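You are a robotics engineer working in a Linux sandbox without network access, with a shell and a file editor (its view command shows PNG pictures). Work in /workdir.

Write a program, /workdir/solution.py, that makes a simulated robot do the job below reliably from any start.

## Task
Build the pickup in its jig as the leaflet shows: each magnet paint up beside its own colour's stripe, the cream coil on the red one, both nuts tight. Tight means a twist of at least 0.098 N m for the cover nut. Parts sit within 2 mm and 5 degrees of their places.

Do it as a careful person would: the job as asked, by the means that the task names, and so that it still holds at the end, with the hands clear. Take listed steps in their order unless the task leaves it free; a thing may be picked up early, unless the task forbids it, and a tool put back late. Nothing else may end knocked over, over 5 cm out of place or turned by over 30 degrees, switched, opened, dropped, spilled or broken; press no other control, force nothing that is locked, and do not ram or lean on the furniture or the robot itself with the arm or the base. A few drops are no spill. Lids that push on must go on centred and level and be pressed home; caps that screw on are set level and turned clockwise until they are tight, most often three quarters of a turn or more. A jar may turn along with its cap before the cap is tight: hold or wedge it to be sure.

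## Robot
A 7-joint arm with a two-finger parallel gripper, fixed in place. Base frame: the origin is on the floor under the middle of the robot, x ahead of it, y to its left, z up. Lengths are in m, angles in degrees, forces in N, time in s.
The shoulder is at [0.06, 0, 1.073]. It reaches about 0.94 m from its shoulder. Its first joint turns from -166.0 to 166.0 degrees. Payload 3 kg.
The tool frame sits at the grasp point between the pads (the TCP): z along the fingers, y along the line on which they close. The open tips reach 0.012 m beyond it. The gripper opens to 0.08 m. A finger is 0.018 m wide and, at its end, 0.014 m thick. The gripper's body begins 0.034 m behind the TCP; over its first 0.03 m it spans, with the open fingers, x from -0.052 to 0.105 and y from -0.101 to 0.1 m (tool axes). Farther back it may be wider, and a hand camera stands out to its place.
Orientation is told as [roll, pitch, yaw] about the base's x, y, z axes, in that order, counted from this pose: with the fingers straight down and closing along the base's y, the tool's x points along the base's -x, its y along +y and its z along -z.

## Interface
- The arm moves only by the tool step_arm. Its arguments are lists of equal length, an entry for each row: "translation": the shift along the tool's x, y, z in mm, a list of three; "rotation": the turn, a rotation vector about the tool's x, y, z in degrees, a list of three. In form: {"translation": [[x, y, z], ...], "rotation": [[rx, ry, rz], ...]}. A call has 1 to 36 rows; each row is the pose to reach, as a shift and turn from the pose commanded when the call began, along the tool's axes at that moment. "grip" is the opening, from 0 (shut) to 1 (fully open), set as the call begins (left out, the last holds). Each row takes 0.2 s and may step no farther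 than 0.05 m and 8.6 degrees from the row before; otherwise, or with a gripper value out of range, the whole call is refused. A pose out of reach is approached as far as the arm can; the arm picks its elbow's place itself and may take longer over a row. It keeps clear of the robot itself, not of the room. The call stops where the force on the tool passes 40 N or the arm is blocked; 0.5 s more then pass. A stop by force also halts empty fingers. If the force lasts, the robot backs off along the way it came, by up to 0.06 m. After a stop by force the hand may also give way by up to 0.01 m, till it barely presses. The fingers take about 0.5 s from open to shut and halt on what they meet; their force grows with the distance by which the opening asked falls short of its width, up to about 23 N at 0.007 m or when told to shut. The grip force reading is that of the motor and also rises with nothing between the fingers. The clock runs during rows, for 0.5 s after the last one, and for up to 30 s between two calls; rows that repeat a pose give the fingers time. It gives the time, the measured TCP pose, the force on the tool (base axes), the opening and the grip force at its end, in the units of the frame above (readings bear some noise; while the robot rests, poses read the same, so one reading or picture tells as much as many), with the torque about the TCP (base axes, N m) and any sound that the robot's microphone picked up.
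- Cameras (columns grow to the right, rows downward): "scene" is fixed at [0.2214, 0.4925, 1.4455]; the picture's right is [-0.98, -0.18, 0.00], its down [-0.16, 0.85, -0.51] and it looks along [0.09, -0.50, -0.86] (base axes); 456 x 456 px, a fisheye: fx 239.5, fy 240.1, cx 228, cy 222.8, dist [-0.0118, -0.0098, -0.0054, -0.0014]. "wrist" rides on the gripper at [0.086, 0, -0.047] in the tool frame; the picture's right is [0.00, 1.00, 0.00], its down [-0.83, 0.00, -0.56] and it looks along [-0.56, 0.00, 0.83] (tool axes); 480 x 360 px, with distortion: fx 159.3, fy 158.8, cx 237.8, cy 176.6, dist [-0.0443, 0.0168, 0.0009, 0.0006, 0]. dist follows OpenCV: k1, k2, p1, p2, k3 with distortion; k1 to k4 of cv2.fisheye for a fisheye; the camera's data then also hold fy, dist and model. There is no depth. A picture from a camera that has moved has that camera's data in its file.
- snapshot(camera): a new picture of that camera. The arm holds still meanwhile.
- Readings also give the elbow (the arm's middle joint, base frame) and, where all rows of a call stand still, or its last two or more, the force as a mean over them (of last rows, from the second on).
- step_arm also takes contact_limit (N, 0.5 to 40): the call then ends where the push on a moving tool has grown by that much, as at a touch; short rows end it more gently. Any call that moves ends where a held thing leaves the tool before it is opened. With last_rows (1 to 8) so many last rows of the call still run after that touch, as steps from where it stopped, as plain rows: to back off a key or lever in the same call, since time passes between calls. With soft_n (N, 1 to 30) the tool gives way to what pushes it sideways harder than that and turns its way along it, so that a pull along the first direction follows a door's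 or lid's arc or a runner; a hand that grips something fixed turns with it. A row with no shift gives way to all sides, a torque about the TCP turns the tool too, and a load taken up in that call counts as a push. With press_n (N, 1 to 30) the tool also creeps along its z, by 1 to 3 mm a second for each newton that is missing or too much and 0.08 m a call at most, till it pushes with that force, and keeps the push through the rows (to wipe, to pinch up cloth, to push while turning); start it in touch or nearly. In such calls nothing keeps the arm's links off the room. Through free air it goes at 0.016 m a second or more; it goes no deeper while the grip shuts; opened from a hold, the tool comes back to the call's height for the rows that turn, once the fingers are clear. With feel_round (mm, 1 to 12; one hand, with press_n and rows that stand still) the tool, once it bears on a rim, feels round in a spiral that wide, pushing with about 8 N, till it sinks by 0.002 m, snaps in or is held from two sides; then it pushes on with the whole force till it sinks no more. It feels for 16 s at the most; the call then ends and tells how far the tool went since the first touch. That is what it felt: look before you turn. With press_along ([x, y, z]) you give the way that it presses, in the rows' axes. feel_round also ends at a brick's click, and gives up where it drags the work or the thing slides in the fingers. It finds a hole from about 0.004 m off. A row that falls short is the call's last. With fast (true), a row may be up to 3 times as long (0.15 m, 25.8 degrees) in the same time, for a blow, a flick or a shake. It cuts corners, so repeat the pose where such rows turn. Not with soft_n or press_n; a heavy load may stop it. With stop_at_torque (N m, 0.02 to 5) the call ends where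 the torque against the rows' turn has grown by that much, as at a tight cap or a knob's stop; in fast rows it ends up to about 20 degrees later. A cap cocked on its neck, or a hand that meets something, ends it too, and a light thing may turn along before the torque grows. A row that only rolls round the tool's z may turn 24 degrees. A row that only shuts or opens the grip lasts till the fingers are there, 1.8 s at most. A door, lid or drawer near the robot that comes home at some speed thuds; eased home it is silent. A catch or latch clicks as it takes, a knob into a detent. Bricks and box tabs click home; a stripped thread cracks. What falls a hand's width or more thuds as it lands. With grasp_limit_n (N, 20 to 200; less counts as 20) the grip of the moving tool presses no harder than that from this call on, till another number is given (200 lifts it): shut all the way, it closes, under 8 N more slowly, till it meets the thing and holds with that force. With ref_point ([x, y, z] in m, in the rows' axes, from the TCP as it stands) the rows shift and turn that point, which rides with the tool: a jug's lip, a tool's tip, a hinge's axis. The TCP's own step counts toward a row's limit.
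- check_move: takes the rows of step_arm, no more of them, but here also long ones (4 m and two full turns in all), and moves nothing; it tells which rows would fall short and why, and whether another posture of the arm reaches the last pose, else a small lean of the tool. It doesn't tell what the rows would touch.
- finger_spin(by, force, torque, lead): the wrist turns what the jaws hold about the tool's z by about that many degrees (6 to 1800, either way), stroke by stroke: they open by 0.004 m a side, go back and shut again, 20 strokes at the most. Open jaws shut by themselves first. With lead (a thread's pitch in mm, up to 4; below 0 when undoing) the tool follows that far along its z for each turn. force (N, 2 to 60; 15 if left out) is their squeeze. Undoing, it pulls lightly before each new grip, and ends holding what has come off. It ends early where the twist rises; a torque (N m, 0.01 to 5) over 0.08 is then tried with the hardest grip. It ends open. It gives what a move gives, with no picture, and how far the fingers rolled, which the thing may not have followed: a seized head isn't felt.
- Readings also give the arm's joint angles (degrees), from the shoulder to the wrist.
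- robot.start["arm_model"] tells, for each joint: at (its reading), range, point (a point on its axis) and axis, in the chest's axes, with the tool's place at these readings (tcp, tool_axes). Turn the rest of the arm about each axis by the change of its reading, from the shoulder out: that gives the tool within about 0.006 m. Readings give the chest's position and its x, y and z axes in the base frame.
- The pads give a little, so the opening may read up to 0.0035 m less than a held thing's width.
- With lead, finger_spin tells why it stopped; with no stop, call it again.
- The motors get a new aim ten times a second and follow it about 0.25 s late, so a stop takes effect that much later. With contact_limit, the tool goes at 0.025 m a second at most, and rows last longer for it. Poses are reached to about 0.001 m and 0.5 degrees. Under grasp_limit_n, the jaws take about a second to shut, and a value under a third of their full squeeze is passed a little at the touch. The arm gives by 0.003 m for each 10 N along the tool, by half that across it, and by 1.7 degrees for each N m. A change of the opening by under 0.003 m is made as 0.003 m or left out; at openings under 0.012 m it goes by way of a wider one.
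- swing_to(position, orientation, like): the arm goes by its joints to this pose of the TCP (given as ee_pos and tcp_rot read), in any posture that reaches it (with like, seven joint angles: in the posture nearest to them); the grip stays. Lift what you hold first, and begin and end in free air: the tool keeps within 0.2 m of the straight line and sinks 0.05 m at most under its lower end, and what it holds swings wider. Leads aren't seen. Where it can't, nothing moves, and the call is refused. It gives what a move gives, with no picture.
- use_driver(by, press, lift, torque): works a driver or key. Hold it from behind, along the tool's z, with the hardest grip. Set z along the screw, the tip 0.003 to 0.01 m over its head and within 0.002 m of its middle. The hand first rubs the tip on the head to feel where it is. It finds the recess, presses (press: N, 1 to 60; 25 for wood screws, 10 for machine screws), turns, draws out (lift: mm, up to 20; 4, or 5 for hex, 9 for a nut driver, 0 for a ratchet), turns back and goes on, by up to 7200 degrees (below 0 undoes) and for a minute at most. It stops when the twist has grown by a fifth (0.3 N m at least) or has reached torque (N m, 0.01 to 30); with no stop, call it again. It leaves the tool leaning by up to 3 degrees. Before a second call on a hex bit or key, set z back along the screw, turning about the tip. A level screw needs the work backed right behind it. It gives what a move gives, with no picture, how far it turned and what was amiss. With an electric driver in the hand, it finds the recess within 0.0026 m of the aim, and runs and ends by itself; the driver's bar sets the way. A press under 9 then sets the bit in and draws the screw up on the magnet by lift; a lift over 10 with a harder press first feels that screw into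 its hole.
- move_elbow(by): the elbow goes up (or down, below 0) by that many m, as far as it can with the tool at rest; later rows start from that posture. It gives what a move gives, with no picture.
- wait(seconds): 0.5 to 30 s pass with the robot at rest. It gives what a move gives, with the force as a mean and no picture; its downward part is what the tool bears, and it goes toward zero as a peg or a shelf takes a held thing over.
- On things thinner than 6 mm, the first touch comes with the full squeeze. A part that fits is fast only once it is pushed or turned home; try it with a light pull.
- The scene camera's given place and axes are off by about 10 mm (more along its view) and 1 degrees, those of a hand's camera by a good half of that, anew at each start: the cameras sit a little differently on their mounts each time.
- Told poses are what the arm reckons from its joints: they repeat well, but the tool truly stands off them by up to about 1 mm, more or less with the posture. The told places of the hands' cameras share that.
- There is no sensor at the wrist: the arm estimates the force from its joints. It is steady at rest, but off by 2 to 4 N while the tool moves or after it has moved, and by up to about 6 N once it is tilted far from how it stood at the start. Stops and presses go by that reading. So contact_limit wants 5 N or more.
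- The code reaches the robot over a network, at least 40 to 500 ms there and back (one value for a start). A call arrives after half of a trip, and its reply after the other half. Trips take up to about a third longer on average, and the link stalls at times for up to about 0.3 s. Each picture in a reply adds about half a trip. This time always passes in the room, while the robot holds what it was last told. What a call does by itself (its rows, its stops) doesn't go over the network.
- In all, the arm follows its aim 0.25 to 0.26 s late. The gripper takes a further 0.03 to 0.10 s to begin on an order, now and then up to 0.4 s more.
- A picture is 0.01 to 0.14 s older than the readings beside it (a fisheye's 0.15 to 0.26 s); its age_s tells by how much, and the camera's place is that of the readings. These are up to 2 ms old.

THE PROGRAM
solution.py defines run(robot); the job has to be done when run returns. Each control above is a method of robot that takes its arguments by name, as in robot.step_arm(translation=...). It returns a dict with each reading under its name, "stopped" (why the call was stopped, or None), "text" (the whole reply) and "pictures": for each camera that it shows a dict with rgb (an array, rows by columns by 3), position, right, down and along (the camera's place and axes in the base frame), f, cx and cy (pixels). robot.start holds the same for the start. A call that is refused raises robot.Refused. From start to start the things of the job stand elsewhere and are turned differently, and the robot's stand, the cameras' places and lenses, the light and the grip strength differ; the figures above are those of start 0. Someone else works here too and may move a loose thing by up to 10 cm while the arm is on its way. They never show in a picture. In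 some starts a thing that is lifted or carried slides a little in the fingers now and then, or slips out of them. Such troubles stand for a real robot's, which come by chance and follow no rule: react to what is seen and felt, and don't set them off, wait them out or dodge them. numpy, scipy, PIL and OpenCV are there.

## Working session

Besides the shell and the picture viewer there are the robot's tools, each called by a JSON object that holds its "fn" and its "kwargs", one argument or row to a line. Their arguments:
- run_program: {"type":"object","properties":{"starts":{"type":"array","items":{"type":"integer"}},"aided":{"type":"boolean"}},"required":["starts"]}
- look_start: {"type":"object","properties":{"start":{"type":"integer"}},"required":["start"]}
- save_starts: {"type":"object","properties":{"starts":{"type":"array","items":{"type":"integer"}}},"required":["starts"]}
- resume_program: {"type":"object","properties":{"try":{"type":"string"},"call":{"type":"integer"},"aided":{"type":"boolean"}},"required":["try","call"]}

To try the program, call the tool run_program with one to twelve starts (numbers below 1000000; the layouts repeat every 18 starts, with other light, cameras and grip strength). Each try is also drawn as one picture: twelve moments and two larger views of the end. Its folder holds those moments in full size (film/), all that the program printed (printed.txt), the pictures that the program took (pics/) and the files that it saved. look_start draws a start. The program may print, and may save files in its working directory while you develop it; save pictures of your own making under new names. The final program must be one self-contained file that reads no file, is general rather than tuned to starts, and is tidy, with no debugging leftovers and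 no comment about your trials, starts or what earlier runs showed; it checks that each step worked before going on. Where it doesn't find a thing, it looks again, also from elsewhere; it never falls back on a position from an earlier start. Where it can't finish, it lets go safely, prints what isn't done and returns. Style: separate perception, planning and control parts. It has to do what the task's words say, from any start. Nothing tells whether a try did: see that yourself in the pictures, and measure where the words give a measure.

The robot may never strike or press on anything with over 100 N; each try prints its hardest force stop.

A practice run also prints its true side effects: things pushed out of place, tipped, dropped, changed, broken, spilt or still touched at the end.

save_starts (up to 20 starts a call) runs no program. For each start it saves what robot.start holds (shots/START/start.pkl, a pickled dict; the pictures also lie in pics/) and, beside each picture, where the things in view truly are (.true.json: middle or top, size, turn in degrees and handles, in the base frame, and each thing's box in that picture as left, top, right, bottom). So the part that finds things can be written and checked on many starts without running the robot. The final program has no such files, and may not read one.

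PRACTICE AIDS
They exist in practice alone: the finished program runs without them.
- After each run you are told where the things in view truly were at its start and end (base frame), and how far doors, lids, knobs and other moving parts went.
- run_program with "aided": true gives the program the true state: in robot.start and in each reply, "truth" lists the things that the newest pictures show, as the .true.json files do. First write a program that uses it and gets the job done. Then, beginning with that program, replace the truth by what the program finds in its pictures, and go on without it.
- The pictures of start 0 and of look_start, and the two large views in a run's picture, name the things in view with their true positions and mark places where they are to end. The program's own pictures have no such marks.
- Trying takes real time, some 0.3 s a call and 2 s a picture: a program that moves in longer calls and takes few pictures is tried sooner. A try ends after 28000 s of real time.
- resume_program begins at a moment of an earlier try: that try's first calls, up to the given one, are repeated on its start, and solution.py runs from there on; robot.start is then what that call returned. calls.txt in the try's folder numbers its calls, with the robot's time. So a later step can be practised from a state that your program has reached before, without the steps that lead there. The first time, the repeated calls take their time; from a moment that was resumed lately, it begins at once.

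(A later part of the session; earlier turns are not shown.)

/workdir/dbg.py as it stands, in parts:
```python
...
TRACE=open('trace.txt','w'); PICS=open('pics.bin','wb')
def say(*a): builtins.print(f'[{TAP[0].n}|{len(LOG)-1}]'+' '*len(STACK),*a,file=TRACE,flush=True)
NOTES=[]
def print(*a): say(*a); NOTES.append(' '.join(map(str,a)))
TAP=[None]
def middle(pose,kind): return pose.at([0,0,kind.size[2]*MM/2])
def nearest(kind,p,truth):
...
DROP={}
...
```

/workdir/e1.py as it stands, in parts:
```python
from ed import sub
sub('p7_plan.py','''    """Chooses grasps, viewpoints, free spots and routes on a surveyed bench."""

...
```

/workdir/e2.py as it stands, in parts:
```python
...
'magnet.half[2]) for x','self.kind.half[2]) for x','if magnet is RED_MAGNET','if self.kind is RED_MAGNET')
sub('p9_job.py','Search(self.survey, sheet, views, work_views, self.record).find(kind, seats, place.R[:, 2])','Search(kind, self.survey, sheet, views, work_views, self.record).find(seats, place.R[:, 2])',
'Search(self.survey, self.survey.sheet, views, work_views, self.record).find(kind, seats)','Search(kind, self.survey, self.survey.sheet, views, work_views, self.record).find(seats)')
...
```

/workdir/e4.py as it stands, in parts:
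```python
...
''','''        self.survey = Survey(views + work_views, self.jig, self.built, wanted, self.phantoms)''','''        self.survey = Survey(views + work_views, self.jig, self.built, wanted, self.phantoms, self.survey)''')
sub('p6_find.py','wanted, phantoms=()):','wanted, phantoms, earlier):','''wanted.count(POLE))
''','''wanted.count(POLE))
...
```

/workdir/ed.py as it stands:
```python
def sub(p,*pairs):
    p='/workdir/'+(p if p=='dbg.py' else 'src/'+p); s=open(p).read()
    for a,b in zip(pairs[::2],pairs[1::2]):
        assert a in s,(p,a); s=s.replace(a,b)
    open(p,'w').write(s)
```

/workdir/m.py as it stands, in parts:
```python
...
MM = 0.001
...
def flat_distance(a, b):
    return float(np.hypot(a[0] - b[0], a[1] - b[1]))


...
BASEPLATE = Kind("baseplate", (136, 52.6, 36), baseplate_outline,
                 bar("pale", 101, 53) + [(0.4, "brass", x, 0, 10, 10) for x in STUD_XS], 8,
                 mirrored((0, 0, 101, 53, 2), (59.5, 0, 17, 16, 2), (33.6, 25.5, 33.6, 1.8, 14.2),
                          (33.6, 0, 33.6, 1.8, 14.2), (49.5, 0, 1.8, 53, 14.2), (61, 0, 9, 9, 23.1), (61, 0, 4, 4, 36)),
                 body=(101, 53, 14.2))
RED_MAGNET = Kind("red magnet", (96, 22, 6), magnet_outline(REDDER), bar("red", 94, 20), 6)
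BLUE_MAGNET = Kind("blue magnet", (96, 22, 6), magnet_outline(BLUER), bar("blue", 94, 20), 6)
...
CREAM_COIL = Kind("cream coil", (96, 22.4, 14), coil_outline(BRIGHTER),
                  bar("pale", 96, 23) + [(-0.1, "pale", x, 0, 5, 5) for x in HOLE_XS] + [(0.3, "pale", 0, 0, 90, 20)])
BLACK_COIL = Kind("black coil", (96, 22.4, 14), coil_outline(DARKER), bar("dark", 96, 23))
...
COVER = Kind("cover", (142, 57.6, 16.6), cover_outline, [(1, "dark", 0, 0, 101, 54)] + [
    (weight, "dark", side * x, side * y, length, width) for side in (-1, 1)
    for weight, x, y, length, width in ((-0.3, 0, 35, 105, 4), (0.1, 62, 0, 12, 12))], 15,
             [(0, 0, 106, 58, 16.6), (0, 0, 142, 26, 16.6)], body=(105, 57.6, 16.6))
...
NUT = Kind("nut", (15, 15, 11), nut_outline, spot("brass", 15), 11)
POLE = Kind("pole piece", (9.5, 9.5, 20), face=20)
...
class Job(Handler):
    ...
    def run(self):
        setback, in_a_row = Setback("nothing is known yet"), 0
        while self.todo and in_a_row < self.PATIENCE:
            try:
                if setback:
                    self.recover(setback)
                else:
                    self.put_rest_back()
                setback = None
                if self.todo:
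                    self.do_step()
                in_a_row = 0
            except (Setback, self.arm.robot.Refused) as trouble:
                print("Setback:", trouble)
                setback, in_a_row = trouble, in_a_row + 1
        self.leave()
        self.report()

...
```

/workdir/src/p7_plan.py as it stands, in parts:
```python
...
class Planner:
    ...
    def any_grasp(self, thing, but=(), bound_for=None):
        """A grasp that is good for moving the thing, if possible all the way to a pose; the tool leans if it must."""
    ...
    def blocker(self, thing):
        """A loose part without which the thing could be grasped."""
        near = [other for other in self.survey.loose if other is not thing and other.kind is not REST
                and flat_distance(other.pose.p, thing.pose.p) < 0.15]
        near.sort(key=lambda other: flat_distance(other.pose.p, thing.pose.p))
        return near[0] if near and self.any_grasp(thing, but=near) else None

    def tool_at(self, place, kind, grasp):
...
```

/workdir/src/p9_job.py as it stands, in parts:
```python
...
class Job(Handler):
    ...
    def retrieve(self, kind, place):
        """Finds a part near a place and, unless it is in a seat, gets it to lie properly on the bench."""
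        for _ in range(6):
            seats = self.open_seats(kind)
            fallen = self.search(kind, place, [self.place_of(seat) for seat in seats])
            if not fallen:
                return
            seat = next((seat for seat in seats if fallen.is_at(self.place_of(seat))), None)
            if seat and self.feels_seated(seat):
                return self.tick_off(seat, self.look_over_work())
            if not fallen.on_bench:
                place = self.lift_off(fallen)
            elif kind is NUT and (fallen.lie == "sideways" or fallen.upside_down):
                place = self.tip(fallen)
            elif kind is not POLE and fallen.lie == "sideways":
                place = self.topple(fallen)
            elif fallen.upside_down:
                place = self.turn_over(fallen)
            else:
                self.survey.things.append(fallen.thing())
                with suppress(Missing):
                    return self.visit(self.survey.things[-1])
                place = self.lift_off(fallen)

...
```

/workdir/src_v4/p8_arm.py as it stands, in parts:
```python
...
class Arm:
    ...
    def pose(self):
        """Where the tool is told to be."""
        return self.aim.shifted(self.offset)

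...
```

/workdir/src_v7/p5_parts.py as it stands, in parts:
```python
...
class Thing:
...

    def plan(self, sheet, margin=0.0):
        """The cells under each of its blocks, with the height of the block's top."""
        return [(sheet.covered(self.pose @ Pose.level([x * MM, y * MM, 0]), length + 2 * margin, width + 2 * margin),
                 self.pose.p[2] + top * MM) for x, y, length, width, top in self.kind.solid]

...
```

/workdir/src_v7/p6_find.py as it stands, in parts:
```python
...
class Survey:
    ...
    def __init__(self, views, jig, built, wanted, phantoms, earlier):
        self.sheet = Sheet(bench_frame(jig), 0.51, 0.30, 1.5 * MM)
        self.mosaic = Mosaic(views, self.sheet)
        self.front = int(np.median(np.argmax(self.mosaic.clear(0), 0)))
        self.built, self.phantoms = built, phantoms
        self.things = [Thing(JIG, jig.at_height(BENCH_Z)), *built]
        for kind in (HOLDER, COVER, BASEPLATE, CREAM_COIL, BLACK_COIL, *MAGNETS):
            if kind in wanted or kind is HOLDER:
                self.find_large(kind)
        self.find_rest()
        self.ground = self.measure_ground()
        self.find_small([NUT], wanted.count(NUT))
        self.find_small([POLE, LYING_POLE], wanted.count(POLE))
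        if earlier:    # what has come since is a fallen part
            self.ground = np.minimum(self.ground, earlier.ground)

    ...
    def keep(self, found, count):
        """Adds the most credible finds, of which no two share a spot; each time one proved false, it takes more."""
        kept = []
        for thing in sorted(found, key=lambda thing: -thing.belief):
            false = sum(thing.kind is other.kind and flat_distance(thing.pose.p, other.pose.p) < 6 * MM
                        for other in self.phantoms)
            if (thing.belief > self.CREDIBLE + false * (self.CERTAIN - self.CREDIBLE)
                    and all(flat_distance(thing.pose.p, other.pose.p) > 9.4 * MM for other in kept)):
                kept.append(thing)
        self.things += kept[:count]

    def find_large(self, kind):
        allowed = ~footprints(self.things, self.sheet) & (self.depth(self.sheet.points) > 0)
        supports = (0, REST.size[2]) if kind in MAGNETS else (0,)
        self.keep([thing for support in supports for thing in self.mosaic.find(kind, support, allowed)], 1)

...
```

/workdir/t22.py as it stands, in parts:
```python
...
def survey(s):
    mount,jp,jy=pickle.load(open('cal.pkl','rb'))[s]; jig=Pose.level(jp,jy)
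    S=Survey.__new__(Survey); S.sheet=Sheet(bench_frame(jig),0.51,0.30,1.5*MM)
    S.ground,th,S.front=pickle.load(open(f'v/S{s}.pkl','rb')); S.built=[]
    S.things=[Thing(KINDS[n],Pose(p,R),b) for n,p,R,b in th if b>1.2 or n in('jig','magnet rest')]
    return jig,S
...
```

```bash
cd /workdir; for s in 123 124 125; do echo == $s; n=$(grep -n "make_room" runs/051_start$s/trace.txt | head -1 | cut -d: -f1); grep -v "^\[[0-9|]*\] *\(held\|seen\|lower\|! step\|gap\)" runs/051_start$s/trace.txt | awk '/make_room/{c++} c<3' | tail -22 | cut -c1-330; tail -3 runs/051_start$s/trace.txt | cut -c1-200; done
```

```text
== 123
[444|186]  visit red magnet[ 88. 105. -12.]b3.00
[446|187]  move_aside red magnet[ 88. 105. -12.]b3.00
[454|190]   set_down
[461|192]  visit red magnet[105. 106. -12.]b3.00
[471|196] insert red magnet(0, -12.8, 2)
[483|200]  touch 0.4
[495|204]   seated red magnet (array([  0.4, -12.9,   2. ]), 0.2)
[495|204] tick_off red magnet(0, -12.8, 2)
[495|204] fetch blue magnet(0, 12.8, 2)
[495|204]  visit blue magnet[-169.  137.    2.]b1.85
[506|208] DROP blue magnet [-52. -43.  34.]
[507|208] Setback: dropped
[507|208] recover
[510|208]  retrieve
[531|218]      FOUND blue magnet [-40. -95.  -9.] upright z [0. 0. 1.] bench True down False | true [-0.2  0.9 -0. ] tilt 0 yaw 0
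[531|218]   visit blue magnet[-40. -95. -12.]b3.00
[533|219]  look_over_bench
[533|219]   straighten_arm
[580|240]  [('cover', 206, 21, -12, 2.01), ('cream', 223, -96, -12, 1.86), ('black', 109, -78, -12, 1.82), ('blue ', -39, -95, -12, 1.88), ('magne', -171, 112, -12, 1.74), ('nut', 129, 169, -12, 2.01), ('nut', 210, 138, -12, 1.96), ('pole ', 90, -165, -12, 2.51), ('pole ', -69, -74, -12, 2.5), ('pole ', -296, -204, -12, 2.49), (
[580|240] fetch blue magnet(0, 12.8, 2)
[580|240]  visit blue magnet[-39. -95. -12.]b1.88
[582|241]  move_aside blue magnet[-38. -95. -12.]b1.88
    return pose @ Pose(np.array(change[:3]) * MM, Rotation.from_rotvec(change[3:], degrees=True).as_matrix())
                  ~~~~^^^^^^^^^^^^^^^^^^^^^^^^^^^^^^^^^^^^^^^^^^^^^^^^^^^^^^^^^^^^^^^^^^^^^^^^^^^^^^^^^^^^^^^
RecursionError: maximum recursion depth exceeded
== 124
[1621|645]  move_aside lying pole piece[  3. -75. -12.]b1.87
[1627|647] Setback: the fingers shut to 0 mm on the lying pole piece
[1627|647] recover
[1635|649]   touch -3.3
[1638|649]  look_over_bench
[1638|649]   straighten_arm
[1685|670]  [('cover', 212, 10, -12, 1.98), ('magne', -218, 52, -12, 1.79), ('nut', 289, 95, -12, 2.0), ('nut', 139, 70, -12, 1.92), ('lying', 13, -77, -12, 1.75), ('lying', -31, 81, -12, 1.6)]
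[1685|670]    FOUND pole piece [-31.  81.  -7.] sideways z [1. 0. 0.] bench True down False | true [-1.2 -0.6  0.3] tilt 90 yaw 89
[1685|670]  retrieve
[1706|680]      FOUND pole piece [-31.  80.  -7.] sideways z [ 1. -0.  0.] bench True down False | true [-0.6 -0.2  0.3] tilt 90 yaw 89
[1706|680]   visit lying pole piece[-31.  80. -12.]b3.00
[1708|681] fetch pole piece(36, 12.8, 8)
[1708|681]  visit lying pole piece[ 13. -77. -12.]b1.75
[1718|685]  set_down
[1725|687]  visit pole piece[ -60. -182.  -12.]b3.00
[1725|687]   straighten_arm
[1739|691] insert pole piece(36, 12.8, 8)
[1751|695]  touch 0.4
[1763|699] tick_off pole piece(36, 12.8, 8)
[1763|699] fetch pole piece(36, -12.8, 8)
[1763|699]  visit lying pole piece[-31.  80. -12.]b3.00
[1765|700]  move_aside lying pole piece[-31.  80. -12.]b3.00
    return pose @ Pose(np.array(change[:3]) * MM, Rotation.from_rotvec(change[3:], degrees=True).as_matrix())
                  ~~~~^^^^^^^^^^^^^^^^^^^^^^^^^^^^^^^^^^^^^^^^^^^^^^^^^^^^^^^^^^^^^^^^^^^^^^^^^^^^^^^^^^^^^^^
RecursionError: maximum recursion depth exceeded
== 125
[326|142] insert baseplate(0, 0, 0)
[338|146]  touch 0.5
[350|150]   seated baseplate (array([0.5, 0.2, 0. ]), -0.1)
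[350|150] tick_off baseplate(0, 0, 0)
[350|150] fetch red magnet(0, -12.8, 2)
[350|150]  visit red magnet[-173.  106.    2.]b1.87
[361|154] DROP red magnet [ 47. -37.  38.]
[362|154] Setback: dropped
[362|154] recover
[365|154]  retrieve
[386|164]      FOUND red magnet [ 49. -77.  -9.] upright z [0. 0. 1.] bench True down False | true [ 1.5 -0.7 -0. ] tilt 0 yaw 0
[386|164]   visit red magnet[ 49. -77. -12.]b3.00
[388|165]  look_over_bench
[388|165]   straighten_arm
[435|186]  [('cover', 292, 134, -12, 1.96), ('cream', 249, -115, -12, 1.81), ('black', 165, -5, -12, 1.88), ('red m', 49, -76, -12, 1.91), ('blue ', -164, 159, 2, 1.9), ('magne', -168, 134, -12, 1.45), ('nut', -1, 177, -12, 2.11), ('nut', 225, 35, -12, 2.0), ('pole ', -195, -199, -12, 2.51), ('pole ', -272, -204, -12, 2.44), ('p
[435|186]    FOUND pole piece [107.   6.  -7.] sideways z [ 0.71 -0.71  0.  ] bench True down False | true [ 0.2 -2.   0.3] tilt 90 yaw 89
[435|186]  retrieve
[456|196]      FOUND pole piece [107.   5.  -7.] sideways z [ 0.72 -0.69  0.  ] bench True down False | true [ 1.2 -1.7  0.3] tilt 90 yaw 88
[456|196]   visit lying pole piece[107.   5. -12.]b3.00
[458|197] fetch red magnet(0, -12.8, 2)
[458|197]  visit red magnet[ 49. -76. -12.]b1.91
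[460|198]  move_aside red magnet[ 49. -76. -12.]b1.91
    return pose @ Pose(np.array(change[:3]) * MM, Rotation.from_rotvec(change[3:], degrees=True).as_matrix())
                  ~~~~^^^^^^^^^^^^^^^^^^^^^^^^^^^^^^^^^^^^^^^^^^^^^^^^^^^^^^^^^^^^^^^^^^^^^^^^^^^^^^^^^^^^^^^
RecursionError: maximum recursion depth exceeded
```

```bash
cd /workdir; for s in 123 124 125; do echo == $s; n=$(grep -n "move_aside" runs/051_start$s/trace.txt | awk -F: '{if (NR>8 && $1-a[NR-8]<=32 && !d) {print a[NR-8]; d=1}; a[NR]=$1}'); sed -n "$((n-24)),$((n+8))p" runs/051_start$s/trace.txt | grep -v "^\[[0-9|]*\] *\(held\|lower\|! step\|gap\)" | cut -c1-300; done
```

```text
== 123
[1661|674]   set_down
[1668|676]  visit pole piece[-285.   90.  -12.]b3.00
[1670|677]      seen pole piece 1 shown 0.94 moved [-1.1 -0.5] 0.0 | true [-1.1  0.8  0. ]  tilt 0
[1672|678]       seen pole piece 2 shown 0.89 moved [-0.2 -0.2] 0.0 | true [-1.  1.  0.]  tilt 0
[1678|680] insert pole piece(18, 12.8, 8)
[1690|684]  touch 0.7
[1702|688] tick_off pole piece(18, 12.8, 8)
[1702|688] fetch pole piece(18, -12.8, 8)
[1702|688]  visit lying pole piece[ -12. -105.  -12.]b3.00
[1702|688]   straighten_arm
[1708|689]      seen lying pole piece 1 shown 0.94 moved [0.1 0.2] 0.6 | true [-0.8  1.   0.2] -90.4 tilt 90
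[1708|689]  move_aside lying pole piece[ -12. -105.  -12.]b3.00
[1708|689]   make_room lying pole piece[ -12. -105.  -12.]b3.00
[1708|689]    move_aside lying pole piece[ -11. -104.  -12.]b1.56
[1708|689]     visit lying pole piece[ -11. -104.  -12.]b1.56
[1710|690]         seen lying pole piece 1 shown 1.00 moved [-0.9  0.4] 1.9 | true [-1.1  1.2  0.2] -89.7 tilt 90
[1710|690]     make_room lying pole piece[ -12. -105.  -12.]b1.56
[1710|690]      move_aside lying pole piece[ -12. -105.  -12.]b3.00
[1710|690]       visit lying pole piece[ -12. -105.  -12.]b3.00
[1712|691]           seen lying pole piece 1 shown 0.91 moved [-0.2 -0.1] -1.7 | true [-0.6  1.1  0.2] -88.7 tilt 90
== 124
[1712|683]       seen lying pole piece 2 shown 0.83 moved [0.  0.1] 0.0 | true [-0.6 -0.1  0.2] 90.8 tilt 90
[1718|685]  set_down
[1725|687]  visit pole piece[ -60. -182.  -12.]b3.00
[1725|687]   straighten_arm
[1731|688]      seen pole piece 1 shown 0.93 moved [-0.4 -0.5] 0.0 | true [-1.3  0.5  0. ]  tilt 180
[1733|689]       seen pole piece 2 shown 0.91 moved [-0.   0.1] 0.0 | true [-1.2  0.4  0. ]  tilt 180
[1739|691] insert pole piece(36, 12.8, 8)
[1751|695]  touch 0.4
[1763|699] tick_off pole piece(36, 12.8, 8)
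[1763|699] fetch pole piece(36, -12.8, 8)
[1763|699]  visit lying pole piece[-31.  80. -12.]b3.00
[1765|700]      seen lying pole piece 1 shown 0.59 moved [-0.1 -0.1] -1.1 | true [-0.5 -0.2  0.2] 89.8 tilt 90
[1765|700]  move_aside lying pole piece[-31.  80. -12.]b3.00
[1765|700]   make_room lying pole piece[-31.  80. -12.]b3.00
[1765|700]    move_aside lying pole piece[-31.  81. -12.]b1.60
[1765|700]     visit lying pole piece[-31.  81. -12.]b1.60
[1767|701]         seen lying pole piece 1 shown 0.66 moved [-0.6 -0.6] -1.0 | true [-0.4  0.2  0.2] 92.1 tilt 90
[1767|701]     make_room lying pole piece[-31.  80. -12.]b1.60
[1767|701]      move_aside lying pole piece[-31.  80. -12.]b3.00
[1767|701]       visit lying pole piece[-31.  80. -12.]b3.00
[1769|702]           seen lying pole piece 1 shown 0.66 moved [-0.1  0.1] 1.0 | true [-0.4 -0.3  0.2] 88.8 tilt 90
== 125
[2548|1058]      seen pole piece 1 shown 0.84 moved [ 0.8 -0.1] 0.0 | true [-0.1 -1.1  0. ]  tilt 0
[2550|1059]       seen pole piece 2 shown 0.79 moved [-0.1 -0.3] 0.0 | true [ 0.1 -0.7  0. ]  tilt 0
[2557|1061] DROP pole piece [ 0. -7. 50.]
[2558|1061] Setback: dropped
[2558|1061] recover
[2561|1061]  retrieve
[2582|1071]      FOUND pole piece [106. -12.  -7.] sideways z [ 0.71 -0.7   0.  ] bench True down False | true [ 1.  -1.2  0.3] tilt 90 yaw 89
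[2582|1071]   visit lying pole piece[106. -12. -12.]b3.00
[2584|1072]       seen lying pole piece 1 shown 0.50 moved [-0.1  0.6] -1.4 | true [ 1.1 -1.8  0.2] 90.0 tilt 90
[2589|1074]   touch -2.9
[2592|1074]  look_over_bench
[2592|1074]   straighten_arm
[2639|1095]  [('cover', 292, 135, -12, 1.99), ('magne', -168, 134, -12, 1.66), ('nut', -1, 177, -12, 2.1), ('nut', 225, 35, -12, 2.01), ('lying', 2, -88, -12, 1.66), ('lying', 106, -12, -12, 1.48)]
[2639|1095]    FOUND pole piece [  2. -89.  -7.] sideways z [ 0.05 -1.    0.  ] bench True down False | true [ 1.3 -0.8  0.3] tilt 90 yaw -90
[2639|1095]  retrieve
[2660|1105]      FOUND pole piece [  2. -89.  -7.] sideways z [ 0.08 -1.    0.  ] bench True down False | true [ 1.3 -0.8  0.3] tilt 90 yaw 88
[2660|1105]   visit lying pole piece[  2. -89. -12.]b3.00
[2662|1106]       seen lying pole piece 1 shown 0.91 moved [0.1 0. ] -2.2 | true [ 1.2 -0.9  0.2] -89.6 tilt 90
[2662|1106] fetch pole piece(18, -12.8, 8)
[2662|1106]  visit lying pole piece[  2. -89. -12.]b3.00
[2664|1107]      seen lying pole piece 1 shown 0.97 moved [-0.1 -0. ] -0.1 | true [ 1.3 -0.9  0.2] -89.5 tilt 90
[2664|1107]  move_aside lying pole piece[  2. -89. -12.]b3.00
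[2664|1107]   make_room lying pole piece[  2. -89. -12.]b3.00
[2664|1107]    move_aside lying pole piece[  2. -88. -12.]b1.66
[2664|1107]     visit lying pole piece[  2. -88. -12.]b1.66
[2666|1108]         seen lying pole piece 1 shown 0.94 moved [-1.  0.] -0.8 | true [ 1.5 -0.9  0.2] 90.5 tilt 90
[2666|1108]     make_room lying pole piece[  1. -89. -12.]b1.66
[2666|1108]      move_aside lying pole piece[  2. -89. -12.]b3.00
[2666|1108]       visit lying pole piece[  2. -89. -12.]b3.00
[2668|1109]           seen lying pole piece 1 shown 1.00 moved [0.1 0.2] -0.1 | true [ 1.2 -1.1  0.2] -89.4 tilt 90
```

```bash
cd /workdir; for s in 123 125; do echo == $s; grep -E "FOUND pole|DROP pole|Setback|tick_off pole" runs/051_start$s/trace.txt | awk '/DROP pole/{c=1} c' | cut -c1-250; done; echo; grep -B12 "shut to 0 mm on the lying" runs/051_start124/trace.txt | cut -c1-200;  grep -B9 "met something" runs/051_start126/trace.txt | cut -c1-200
```

```text
== 123
[1008|413] DROP pole piece [-56. -27.  43.]
[1009|413] Setback: dropped
[1033|423]      FOUND pole piece [-74. -20.   5.] sideways z [-0.71  0.71  0.  ] bench False down False | true [-2.8 -1.1  0.3] tilt 90 yaw 74
[1063|435]      FOUND pole piece [-56. -36.   5.] sideways z [-0.02  1.   -0.  ] bench False down False | true [-4.4  0.1  0.3] tilt 90 yaw -62
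[1099|450]      FOUND pole piece [ -12. -105.   -7.] sideways z [-0.29 -0.96  0.  ] bench True down False | true [-0.9  1.2  0.3] tilt 90 yaw 90
[1156|474]    FOUND pole piece [ -12. -105.   -7.] sideways z [-0.26 -0.97  0.  ] bench True down False | true [-0.9  1.2  0.3] tilt 90 yaw 88
[1177|484]      FOUND pole piece [ -12. -105.   -7.] sideways z [-0.32 -0.95  0.  ] bench True down False | true [-0.8  1.5  0.3] tilt 90 yaw -89
[1213|497] tick_off pole piece(-36, 12.8, 8)
[1224|501] DROP pole piece [-37. -14.  51.]
[1225|501] Setback: dropped
[1249|511]      FOUND pole piece [-26.   4.  27.] sideways z [ 0.7  -0.71  0.  ] bench False down False | true [-1.6 -0.7  0.3] tilt 90 yaw 65
[1285|526]      FOUND pole piece [ 43. 104.  -7.] sideways z [-0.69  0.72 -0.  ] bench True down False | true [-1.5  0.9  0.3] tilt 90 yaw -89
[1342|550]    FOUND pole piece [ 43. 105.  -7.] sideways z [ 0.71 -0.7   0.  ] bench True down False | true [-2.1  0.8  0.3] tilt 90 yaw 90
[1363|560]      FOUND pole piece [ 42. 104.  -7.] sideways z [ 0.68 -0.73  0.  ] bench True down False | true [-1.3  0.7  0.3] tilt 90 yaw -88
[1399|573] tick_off pole piece(-36, -12.8, 8)
[1433|585] tick_off pole piece(-18, 12.8, 8)
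[1467|597] tick_off pole piece(-18, -12.8, 8)
[1501|609] tick_off pole piece(0, 12.8, 8)
[1535|621] tick_off pole piece(0, -12.8, 8)
[1546|625] DROP pole piece [-4. 11. 53.]
[1547|625] Setback: dropped
[1571|635]      FOUND pole piece [ -12. -106.   -7.] sideways z [0.32 0.95 0.  ] bench True down False | true [-0.4  1.8  0.3] tilt 90 yaw -88
[1628|659]    FOUND pole piece [ -12. -105.   -7.] sideways z [0.26 0.97 0.  ] bench True down False | true [-0.8  1.2  0.3] tilt 90 yaw 88
[1649|669]      FOUND pole piece [ -12. -105.   -7.] sideways z [0.29 0.96 0.  ] bench True down False | true [-0.8  1.1  0.3] tilt 90 yaw 90
[1702|688] tick_off pole piece(18, 12.8, 8)
== 125
[1692|710] DROP pole piece [-43. -47.  28.]
[1693|710] Setback: dropped
[1717|720]      FOUND pole piece [  2. -88.  -7.] sideways z [-0. -1.  0.] bench True down False | true [ 1.2 -1.   0.3] tilt 90 yaw -87
[1774|744]    FOUND pole piece [  2. -89.  -7.] sideways z [ 0.04 -1.    0.  ] bench True down False | true [ 1.3 -1.   0.3] tilt 90 yaw -90
[1795|754]      FOUND pole piece [  2. -89.  -7.] sideways z [ 0.02 -1.    0.  ] bench True down False | true [ 1.1 -0.6  0.3] tilt 90 yaw -88
[1831|767] tick_off pole piece(-36, 12.8, 8)
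[1842|771] DROP pole piece [-152. -108.   33.]
[1843|771] Setback: dropped
[1867|781]      NOT FOUND pole piece [(-348, -104, -2, 0), (-237, 16, -2, 0), (-151, -108, 14, 0), (-147, -176, -2, 0), (-63, 105, -2, 0), (-36, 13, 18, 0), (-33, 132, -2, 0), (3, -88, -7, 90), (6, 118, -2, 0), (107, -13, -7, 90)]
[1922|804]    FOUND pole piece [  2. -89.  -7.] sideways z [ 0.05 -1.    0.  ] bench True down False | true [ 1.2 -0.9  0.3] tilt 90 yaw -90
[1943|814]      FOUND pole piece [  2. -88.  -7.] sideways z [-0. -1.  0.] bench True down False | true [ 1.  -1.   0.3] tilt 90 yaw -87
[1979|827] tick_off pole piece(-36, -12.8, 8)
[2013|839] tick_off pole piece(-18, 12.8, 8)
[2024|843] DROP pole piece [-9. -2. 40.]
[2025|843] Setback: dropped
[2049|853]      FOUND pole piece [106. -12.  -7.] sideways z [ 0.7  -0.71  0.  ] bench True down False | true [ 0.6 -1.1  0.3] tilt 90 yaw 89
[2106|877]    FOUND pole piece [106. -12.  -7.] sideways z [ 0.71 -0.71  0.  ] bench True down False | true [ 0.7 -0.9  0.3] tilt 90 yaw 89
[2127|887]      FOUND pole piece [106. -12.  -7.] sideways z [ 0.7  -0.71  0.  ] bench True down False | true [ 0.6 -0.9  0.3] tilt 90 yaw 89
[2145|895] Setback: the pole piece stops short of its seat
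[2208|920]    FOUND pole piece [  2. -89.  -7.] sideways z [ 0.04 -1.    0.  ] bench True down False | true [ 1.2 -0.9  0.3] tilt 90 yaw -89
[2229|930]      FOUND pole piece [  2. -89.  -7.] sideways z [ 0.07 -1.    0.  ] bench True down False | true [ 1.3 -1.   0.3] tilt 90 yaw 89
[2247|938] Setback: the pole piece stops short of its seat
[2310|963]    FOUND pole piece [  2. -89.  -7.] sideways z [ 0.05 -1.    0.  ] bench True down False | true [ 1.3 -0.9  0.3] tilt 90 yaw -90
[2331|973]      FOUND pole piece [  2. -88.  -7.] sideways z [ 0.01 -1.    0.  ] bench True down False | true [ 1.  -1.   0.3] tilt 90 yaw -88
[2349|981] Setback: the pole piece stops short of its seat
[2374|989]  tick_off pole piece(-18, -12.8, 8)
[2421|1010]    FOUND pole piece [  2. -89.  -7.] sideways z [ 0.03 -1.    0.  ] bench True down False | true [ 1.3 -1.   0.3] tilt 90 yaw -89
[2442|1020]      FOUND pole piece [  2. -89.  -7.] sideways z [ 0.01 -1.    0.  ] bench True down False | true [ 1.  -0.6  0.3] tilt 90 yaw -88
[2478|1033] tick_off pole piece(0, 12.8, 8)
[2512|1045] tick_off pole piece(0, -12.8, 8)
[2546|1057] tick_off pole piece(18, 12.8, 8)
[2557|1061] DROP pole piece [ 0. -7. 50.]
[2558|1061] Setback: dropped
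[2582|1071]      FOUND pole piece [106. -12.  -7.] sideways z [ 0.71 -0.7   0.  ] bench True down False | true [ 1.  -1.2  0.3] tilt 90 yaw 89
[2639|1095]    FOUND pole piece [  2. -89.  -7.] sideways z [ 0.05 -1.    0.  ] bench True down False | true [ 1.3 -0.8  0.3] tilt 90 yaw -90
[2660|1105]      FOUND pole piece [  2. -89.  -7.] sideways z [ 0.08 -1.    0.  ] bench True down False | true [ 1.3 -0.8  0.3] tilt 90 yaw 88

[1564|621]       seen lying pole piece 1 shown 0.62 moved [ 0.3 -0.1] -0.6 | true [-0.6  0.2  0.2] 91.7 tilt 90
[1569|623]    lower off [ 0.15 -0.45 -0.  ]
[1569|623]   touch -3.2
[1572|623]  look_over_bench
[1572|623]   straighten_arm
[1619|644]  [('cover', 212, 10, -12, 2.03), ('magne', -218, 51, -12, 1.8), ('nut', 139, 70, -12, 2.04), ('nut', 289, 95, -12, 2.03), ('lying', 3, -75, -12, 1.87), ('lying', -30, 80, -12, 1.7)]
[1619|644] fetch pole piece(36, 12.8, 8)
[1619|644]  visit lying pole piece[  3. -75. -12.]b1.87
[1621|645]      seen lying pole piece 1 shown 0.72 moved [ 0.1 -0.6] -0.4 | true [-0.4  0.4  0.2] -88.3 tilt 90
[1621|645]  move_aside lying pole piece[  3. -75. -12.]b1.87
[1623|646]        seen lying pole piece 2 shown 0.67 moved [0.5 1.8] -7.2 | true [-1.  -1.4  0.2] -81.1 tilt 90
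[1626|647]     lower off [-0.32  0.09  1.46]
[1627|647] Setback: the fingers shut to 0 mm on the lying pole piece
[921|375]         seen cream coil 1 shown 1.00 moved [ 0.3 -0.4] -0.3 | true [0.6 0.7 0. ] -179.9 tilt 0
[923|376]         seen cream coil 2 shown 1.00 moved [-0.   0.1] -0.0 | true [0.7 0.6 0. ] -179.9 tilt 0
[923|376]        way round -1.89 -180
[923|376]  visit cream coil[-26.  82. -12.]b3.00
[925|377]      seen cream coil 1 shown 1.00 moved [-0.1 -0. ] 0.0 | true [0.8 0.7 0. ] 0.1 tilt 0
[927|378]      seen cream coil 2 shown 1.00 moved [0.1 0.1] -0.1 | true [0.7 0.6 0. ] 0.1 tilt 0
[927|378]     way round 1.78 0
[929|379]       seen cream coil 3 shown 1.00 moved [-0. -0.] 0.0 | true [0.7 0.6 0. ] 0.1 tilt 0
[932|380]    lower off [-0.18  0.26  2.05]
[932|380] Setback: the fingers met something over the cream coil
--
[982|401]  [('cover', 175, 41, -12, 2.05), ('cream', -26, 82, -12, 2.04), ('magne', -205, 32, -12, 1.84), ('nut', 238, 159, -12, 2.02), ('nut', 289, 161, -12, 2.01), ('pole ', -180, -202, -12, 2.57), 
[982|401] fetch cream coil(0, -12.8, 8)
[982|401]  visit cream coil[-26.  82. -12.]b2.04
[984|402]      seen cream coil 1 shown 1.00 moved [-0.2  0.1] -0.0 | true [0.9 0.7 0. ] 0.1 tilt 0
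[986|403]      seen cream coil 2 shown 0.99 moved [0.2 0. ] -0.1 | true [0.7 0.7 0. ] 0.2 tilt 0
[986|403]     way round 1.66 0
[988|404]       seen cream coil 3 shown 0.99 moved [ 0. -0.] 0.1 | true [0.7 0.7 0. ] 0.1 tilt 0
[990|404]       ! step_arm stopped in row 12: the force on the tool changed by as much as was ask F [-2.6, 0.9, 1.1] gap 0.033 []
[991|405]    lower off [-0.24  0.27  2.29]
[991|405] Setback: the fingers met something over the cream coil
--
[1361|546]   lift_off
[1361|546]    drag
[1365|547]         ! step_arm stopped in row 12: the force on the tool changed by as much as was ask F [-1.6, 1.9, -1.1] gap 0.0 []
[1366|548]      lower off [0.98 0.4  2.98]
[1366|548]     touch -0.2
[1391|558]      FOUND pole piece [-83.  45.   5.] sideways z [-0.57  0.82 -0.  ] bench False down False | true [-2.  -0.8  0.3] tilt 90 yaw 57
[1391|558]   lift_off
[1395|559]       ! step_arm stopped in row 12: the force on the tool changed by as much as was ask F [-0.5, -1.8, -0.5] gap 0.0215 []
[1396|560]    lower off [ 0.52 -0.19  7.67]
[1396|560] Setback: the fingers met something over the pole piece
```

```bash
cd /workdir; cat > e3.py <<'E'
from ed import sub
sub('p6_find.py','''        self.built, self.phantoms = built, phantoms
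''','''        self.built, self.phantoms, self.former = built, phantoms, earlier.loose if earlier else []
''','''        """Adds the most credible finds, of which no two share a spot; each time one proved false, it takes more."""
        kept = []
        for thing in sorted(found, key=lambda thing: -thing.belief):
            false = sum(thing.kind is other.kind and flat_distance(thing.pose.p, other.pose.p) < 6 * MM
                        for other in self.phantoms)
''','''        """Adds the most credible finds, of which no two share a spot; what was learnt of a spot before counts too."""
        kept = []
        for thing in found:
            thing.belief = max(other.belief for other in [thing, *filter(thing.matches, self.former)])
        for thing in sorted(found, key=lambda thing: -thing.belief):
            false = sum(map(thing.matches, self.phantoms))
''','''    def find_large(self, kind):
''','''    def discard_under(self, points):
        """Forgets the small loose parts within the outline of a body: they were mistaken bits of it."""
        for thing in self.loose:
            if thing.kind.small and np.linalg.norm((points - thing.pose.p)[:, :2], axis=1).min() < 3 * MM:
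                self.things.remove(thing)

    def find_large(self, kind):
''')
sub('p5_parts.py','''    def plan(self, sheet, margin=0.0):
''','''    def matches(self, other):
        return self.kind is other.kind and np.linalg.norm(self.pose.p - other.pose.p) < 5 * MM

    def plan(self, sheet, margin=0.0):
''')
sub('p7_plan.py','''        """A loose part without which the thing could be grasped."""
''','''        """A loose part that can be grasped, of those without which the thing could be."""
''','''        return near[0] if near and self.any_grasp(thing, but=near) else None
''','''        return next(filter(self.any_grasp, near), None) if self.any_grasp(thing, but=near) else None
''')
sub('p9_job.py','''            if not fallen:
                return
            seat = next(''','''            if not fallen:
                return
            self.survey.discard_under(fallen.skin)
            seat = next(''')
E
python e3.py; grep -n "phantoms" src/*.py
```

```text
src/p6_find.py:97:    def __init__(self, views, jig, built, wanted, phantoms, earlier):
src/p6_find.py:101:        self.built, self.phantoms, self.former = built, phantoms, earlier.loose if earlier else []
src/p6_find.py:140:            false = sum(map(thing.matches, self.phantoms))
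src/p9_job.py:28:        self.phantoms = []    # finds that a closer look didn't bear out
src/p9_job.py:88:        self.survey = Survey(views + work_views, self.jig, self.built, wanted, self.phantoms, self.survey)
src/p9_job.py:130:        self.phantoms.append(thing)
```

```bash
cd /workdir; cat > e4.py <<'E'
from ed import sub
sub('p7_plan.py','''        """A loose part that can be grasped, of those without which the thing could be."""
''','''        """A loose part that can be grasped, and without which the thing could be."""
''','''        return next(filter(self.any_grasp, near), None) if self.any_grasp(thing, but=near) else None
''','''        return near[0] if near and self.any_grasp(thing, but=near) and self.any_grasp(near[0]) else None
''')
sub('p9_job.py','''            except (Setback, self.arm.robot.Refused) as trouble:
''','''            except (Setback, self.arm.robot.Refused, ValueError) as trouble:    # the last: a fit with nothing to fit
''')
sub('dbg.py','''def print(*a): say(*a);''','''def print(*a):
    if isinstance(a[-1],ValueError): traceback.print_exc(file=TRACE); NOTES.append('VALUEERROR')
    say(*a);''')
E
python e4.py; cat > drop.py <<'E'
DROP.update({POLE:0.5,NUT:1,RED_MAGNET:0.5,BLUE_MAGNET:0.5,BLACK_COIL:0.5,CREAM_COIL:0.5,BASEPLATE:0.5,COVER:1})
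E
sh bld.sh drop.py; awk 'length>120' m.py; python -c "import solution"; grep -B22 "met something over the pole" runs/051_start126/trace.txt | grep -E "FOUND|DROP|drag|lift"| cut -c1-200; grep -A40 "met something over the pole" runs/051_start126/trace.txt | grep -E "FOUND|DROP|drag|lift|Setb"| cut -c1-200
```

```text
[1336|536] DROP pole piece [-81.  29.  28.]
[1361|546]      FOUND pole piece [-61.  29.   5.] sideways z [-0.42  0.91 -0.  ] bench False down False | true [ 0.  -0.7  0.3] tilt 90 yaw 67
[1361|546]   lift_off
[1361|546]    drag
[1391|558]      FOUND pole piece [-83.  45.   5.] sideways z [-0.57  0.82 -0.  ] bench False down False | true [-2.  -0.8  0.3] tilt 90 yaw 57
[1391|558]   lift_off
[1396|560] Setback: the fingers met something over the pole piece
[1454|583]    FOUND pole piece [-84.  45.   5.] sideways z [ 0.69 -0.73  0.  ] bench False down False | true [-1.9 -1.9  0.3] tilt 90 yaw 49
[1475|593]      FOUND pole piece [-87.  40.   5.] sideways z [-0.4  -0.92  0.  ] bench False down False | true [4.  0.1 0.3] tilt 90 yaw -64
[1475|593]   lift_off
[1511|608]      FOUND pole piece [-59. 103.  -7.] sideways z [-0.69  0.72 -0.  ] bench True down False | true [1.1 0.5 0.3] tilt 90 yaw -89
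[1513|609]   lift_off
[1549|624]      FOUND pole piece [-60. 104.  -7.] sideways z [ 0.73 -0.68  0.  ] bench True down False | true [0.7 0.5 0.3] tilt 90 yaw 89
```

{"fn": "run_program", "kwargs": {
  "starts": [127,128,129,130],
  "aided": true
}}

```text
start 127: the program ran to its end; ended at 5857 s after 3445 calls; force stops 5, the hardest at 42 N; side effects: none; picture: runs/052_start127/film.png
truly, at the start (base frame, m): baseplate middle [0.262, 0.376, 0.758], turned -153.0 degrees; red magnet middle [0.202, 0.631, 0.757], turned -42.0 degrees; cream coil middle [0.36, 0.245, 0.747], turned 34.0 degrees; blue magnet middle [0.238, 0.672, 0.757], turned -42.0 degrees; black coil middle [0.523, 0.336, 0.747], turned -173.0 degrees; pole piece middle [0.148, 0.387, 0.75], turned -150.0 degrees; pole piece middle [0.385, 0.626, 0.75], turned -118.0 degrees; pole piece middle [0.292, 0.581, 0.75], turned 114.0 degrees; pole piece middle [0.129, 0.772, 0.75], turned 140.0 degrees; pole piece middle [0.369, 0.566, 0.75], turned -177.0 degrees; pole piece middle [0.107, 0.457, 0.75], turned 2.0 degrees; pole piece middle [0.326, 0.508, 0.762], turned 40.0 degrees; pole piece middle [0.139, 0.626, 0.75], turned 107.0 degrees; pole piece middle [0.384, 0.561, 0.745], turned 139.0 degrees; pickup cover middle [0.458, 0.498, 0.748], turned 129.0 degrees; cover nut middle [0.467, 0.399, 0.745], turned 127.0 degrees
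truly, at the end (base frame, m): pickup cover middle [0.352, 0.472, 0.769], turned 135.0 degrees; cover nut middle [0.395, 0.43, 0.783], turned -42.0 degrees; cover nut middle [0.309, 0.516, 0.783], turned 91.0 degrees; pickup leaflet middle [0.502, 0.726, 0.873], turned -53.0 degrees; magnet rest middle [0.22, 0.651, 0.747], turned -42.0 degrees; pole holder middle [0.146, 0.557, 0.748], turned -45.0 degrees; burnt valve middle [0.587, 0.209, 0.786], turned -45.0 degrees; valve holder middle [0.587, 0.209, 0.75], turned -41.0 degrees
['1x DROP baseplate', '11x Setback: dropped', '1x DROP red magnet', '1x DROP blue magnet', '5x DROP pole piece', "2x Setback: the pole piece can't be taken as its seat needs", "1x Setback: the lying pole piece isn't where it was seen", "1x Setback: the pole piece isn't where it was seen", '1x DROP cover', "1x Setback: the cover isn't felt in its seat", '2x DROP nut', "2x Setback: the nut's thread didn't take", '1x The pickup is built.']
END todo 0 calls 3445 pics 1334 t 5856.8 MB 720 cpu 633

start 128: the program ran to its end; ended at 5173 s after 2670 calls; force stops 2, the hardest at 40 N; side effects: none; picture: runs/052_start128/film.png
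truly, at the start (base frame, m): baseplate middle [0.467, 0.143, 0.758], turned -57.0 degrees; red magnet middle [0.447, 0.437, 0.757], turned -38.0 degrees; cream coil middle [0.676, -0.031, 0.747], turned -66.0 degrees; blue magnet middle [0.48, 0.479, 0.757], turned -38.0 degrees; black coil middle [0.591, 0.067, 0.747], turned 93.0 degrees; pole piece middle [0.314, 0.457, 0.75], turned -130.0 degrees; pole piece middle [0.243, 0.38, 0.75], turned 52.0 degrees; pole piece middle [0.617, 0.319, 0.75], turned 151.0 degrees; pole piece middle [0.579, 0.397, 0.75], turned 39.0 degrees; pole piece middle [0.345, 0.207, 0.75], turned 108.0 degrees; pole piece middle [0.408, 0.226, 0.75], turned -31.0 degrees; pole piece middle [0.72, 0.278, 0.75], turned -44.0 degrees; pole piece middle [0.564, 0.239, 0.762], turned -143.0 degrees; pole piece middle [0.615, 0.18, 0.762], turned -169.0 degrees; pickup cover middle [0.736, 0.166, 0.748], turned -37.0 degrees; cover nut middle [0.722, 0.334, 0.745], turned -80.0 degrees
truly, at the end (base frame, m): pickup cover middle [0.564, 0.26, 0.769], turned 135.0 degrees; cover nut middle [0.521, 0.304, 0.783], turned -132.0 degrees; cover nut middle [0.607, 0.218, 0.783], turned -159.0 degrees; pickup leaflet middle [0.736, 0.512, 0.873], turned -44.0 degrees; magnet rest middle [0.463, 0.458, 0.747], turned -38.0 degrees; pole holder middle [0.359, 0.345, 0.748], turned -45.0 degrees; burnt valve middle [0.799, -0.003, 0.786], turned -45.0 degrees; valve holder middle [0.799, -0.003, 0.75], turned -41.0 degrees
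['1x SLIP pole piece step 0', '3x Setback: the pole piece has slipped from the fingers', '1x DROP red magnet', '8x Setback: dropped', '1x SLIP red magnet step 1', '1x Setback: the red magnet has slipped from the fingers', '1x DROP black coil', '6x Setback: the fingers met something over the black coil', '1x SLIP pole piece step 7', '3x DROP pole piece', '1x SLIP pole piece step 8', '1x DROP cover', '2x DROP nut', '1x The pickup is built.']
END todo 0 calls 2670 pics 1048 t 5173.2 MB 714 cpu 498

start 129: the program ran to its end; ended at 5170 s after 3292 calls; force stops 0; side effects: none; picture: runs/052_start129/film.png
truly, at the start (base frame, m): baseplate middle [0.593, 0.153, 0.758], turned 21.0 degrees; red magnet middle [0.747, 0.446, 0.757], turned -103.0 degrees; cream coil middle [0.606, -0.092, 0.747], turned 38.0 degrees; blue magnet middle [0.8, 0.434, 0.757], turned -103.0 degrees; black coil middle [0.619, 0.032, 0.747], turned 122.0 degrees; pole piece middle [0.564, 0.249, 0.75], turned 94.0 degrees; pole piece middle [0.655, 0.23, 0.75], turned 152.0 degrees; pole piece middle [0.579, 0.325, 0.75], turned 46.0 degrees; pole piece middle [0.814, 0.041, 0.75], turned -131.0 degrees; pole piece middle [0.558, -0.019, 0.75], turned 164.0 degrees; pickup cover middle [0.753, -0.033, 0.748], turned 82.0 degrees; cover nut middle [0.894, 0.07, 0.745], turned 125.0 degrees; cage nut middle [0.697, -0.291, 0.905], turned -90.0 degrees; burnt valve middle [0.713, -0.167, 0.786], turned -90.0 degrees; rectifier valve middle [0.697, -0.329, 0.843], turned -90.0 degrees; valve holder middle [0.713, -0.167, 0.75], turned -86.0 degrees
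truly, at the end (base frame, m): baseplate middle [0.733, 0.185, 0.77], turned 90.0 degrees; cream coil middle [0.721, 0.185, 0.767], turned -90.0 degrees; black coil middle [0.747, 0.185, 0.767], turned -90.0 degrees; pole piece middle [0.723, 0.242, 0.762], turned 174.0 degrees; pickup cover middle [0.753, -0.033, 0.748], turned 82.0 degrees; cover nut middle [0.868, 0.174, 0.745], turned -112.0 degrees; cover nut middle [0.894, 0.07, 0.745], turned 125.0 degrees; pickup leaflet middle [1.035, 0.117, 0.873], turned -94.0 degrees; pole holder middle [0.648, 0.39, 0.748], turned -90.0 degrees; magnet rest middle [0.773, 0.427, 0.747], turned -102.0 degrees; burnt valve middle [0.713, -0.167, 0.786], turned -90.0 degrees; valve holder middle [0.713, -0.167, 0.75], turned -86.0 degrees
['1x DROP baseplate', '7x Setback: dropped', '1x Setback: the fingertips meet something on the jig', '1x DROP red magnet', '1x DROP blue magnet', '1x Setback: the black coil stops short of its seat', '1x DROP black coil', '1x SLIP black coil step 3', '1x Setback: the black coil has slipped from the fingers', '3x DROP pole piece', '2x Setback: the fingers shut to 0 mm on the pole piece', "1x Setback: the pole piece isn't felt in its seat", '1x Setback: the pole piece stops short of its seat', '1x SLIP pole piece step 11', '1x Setback: the pole piece has slipped from the fingers', '1x SLIP lying pole piece step 12', '1x Setback: the lying pole piece has slipped from the fingers', '15x Setback: no pole piece is to be seen', '1x Not done: fitting a pole piece, fitting a cover, fitting a nut, fittin']
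END todo 4 calls 3292 pics 1306 t 5169.5 MB 744 cpu 832

start 130: the program ran to its end; ended at 6571 s after 3556 calls; force stops 2, the hardest at 40 N; side effects: none; picture: runs/052_start130/film.png
truly, at the start (base frame, m): baseplate middle [0.28, 0.476, 0.758], turned 61.0 degrees; red magnet middle [0.297, 0.791, 0.757], turned -23.0 degrees; cream coil middle [0.387, 0.346, 0.747], turned -100.0 degrees; blue magnet middle [0.317, 0.84, 0.757], turned -23.0 degrees; black coil middle [0.495, 0.38, 0.747], turned -51.0 degrees; pole piece middle [0.431, 0.642, 0.75], turned 177.0 degrees; pole piece middle [0.404, 0.702, 0.75], turned 45.0 degrees; pole piece middle [0.369, 0.621, 0.762], turned -4.0 degrees; pole piece middle [0.074, 0.709, 0.75], turned 46.0 degrees; pole piece middle [0.165, 0.559, 0.75], turned -149.0 degrees; pole piece middle [0.374, 0.544, 0.762], turned 123.0 degrees; pole piece middle [0.409, 0.538, 0.762], turned 162.0 degrees; pole piece middle [0.378, 0.723, 0.75], turned 107.0 degrees; pole piece middle [0.268, 0.589, 0.75], turned 45.0 degrees; pickup cover middle [0.572, 0.451, 0.748], turned -64.0 degrees; cover nut middle [0.595, 0.574, 0.745], turned 33.0 degrees
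truly, at the end (base frame, m): baseplate middle [0.388, 0.578, 0.77], turned 135.0 degrees; cream coil middle [0.379, 0.569, 0.767], turned -45.0 degrees; black coil middle [0.397, 0.587, 0.767], turned -45.0 degrees; pole piece middle [0.404, 0.543, 0.77], turned 61.0 degrees; pole piece middle [0.366, 0.581, 0.77], turned 77.0 degrees; pole piece middle [0.422, 0.561, 0.77], turned 159.0 degrees; pole piece middle [0.397, 0.587, 0.77], turned 47.0 degrees; pole piece middle [0.409, 0.574, 0.77], turned 37.0 degrees; pole piece middle [0.371, 0.612, 0.77], turned 105.0 degrees; pole piece middle [0.379, 0.569, 0.77], turned 16.0 degrees; pole piece middle [0.391, 0.556, 0.77], turned -78.0 degrees; pole piece middle [0.384, 0.6, 0.77], turned -105.0 degrees; pole piece middle [0.353, 0.594, 0.77], turned 0.0 degrees; pickup cover middle [0.314, 0.483, 0.748], turned -45.0 degrees; cover nut middle [0.595, 0.574, 0.745], turned 33.0 degrees; cover nut middle [0.679, 0.366, 0.745], turned -108.0 degrees
['1x DROP baseplate', '11x Setback: dropped', '1x DROP red magnet', '1x DROP cream coil', '7x DROP pole piece', '2x Setback: the fingers met something over the pole piece', '1x DROP cover', '11x Setback: the cover stops short of its seat', "3x Setback: the cover isn't where it was seen", '1x Not done: fitting a cover, fitting a nut, fitting a nut']
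END todo 3 calls 3556 pics 1426 t 6571.1 MB 742 cpu 699
```

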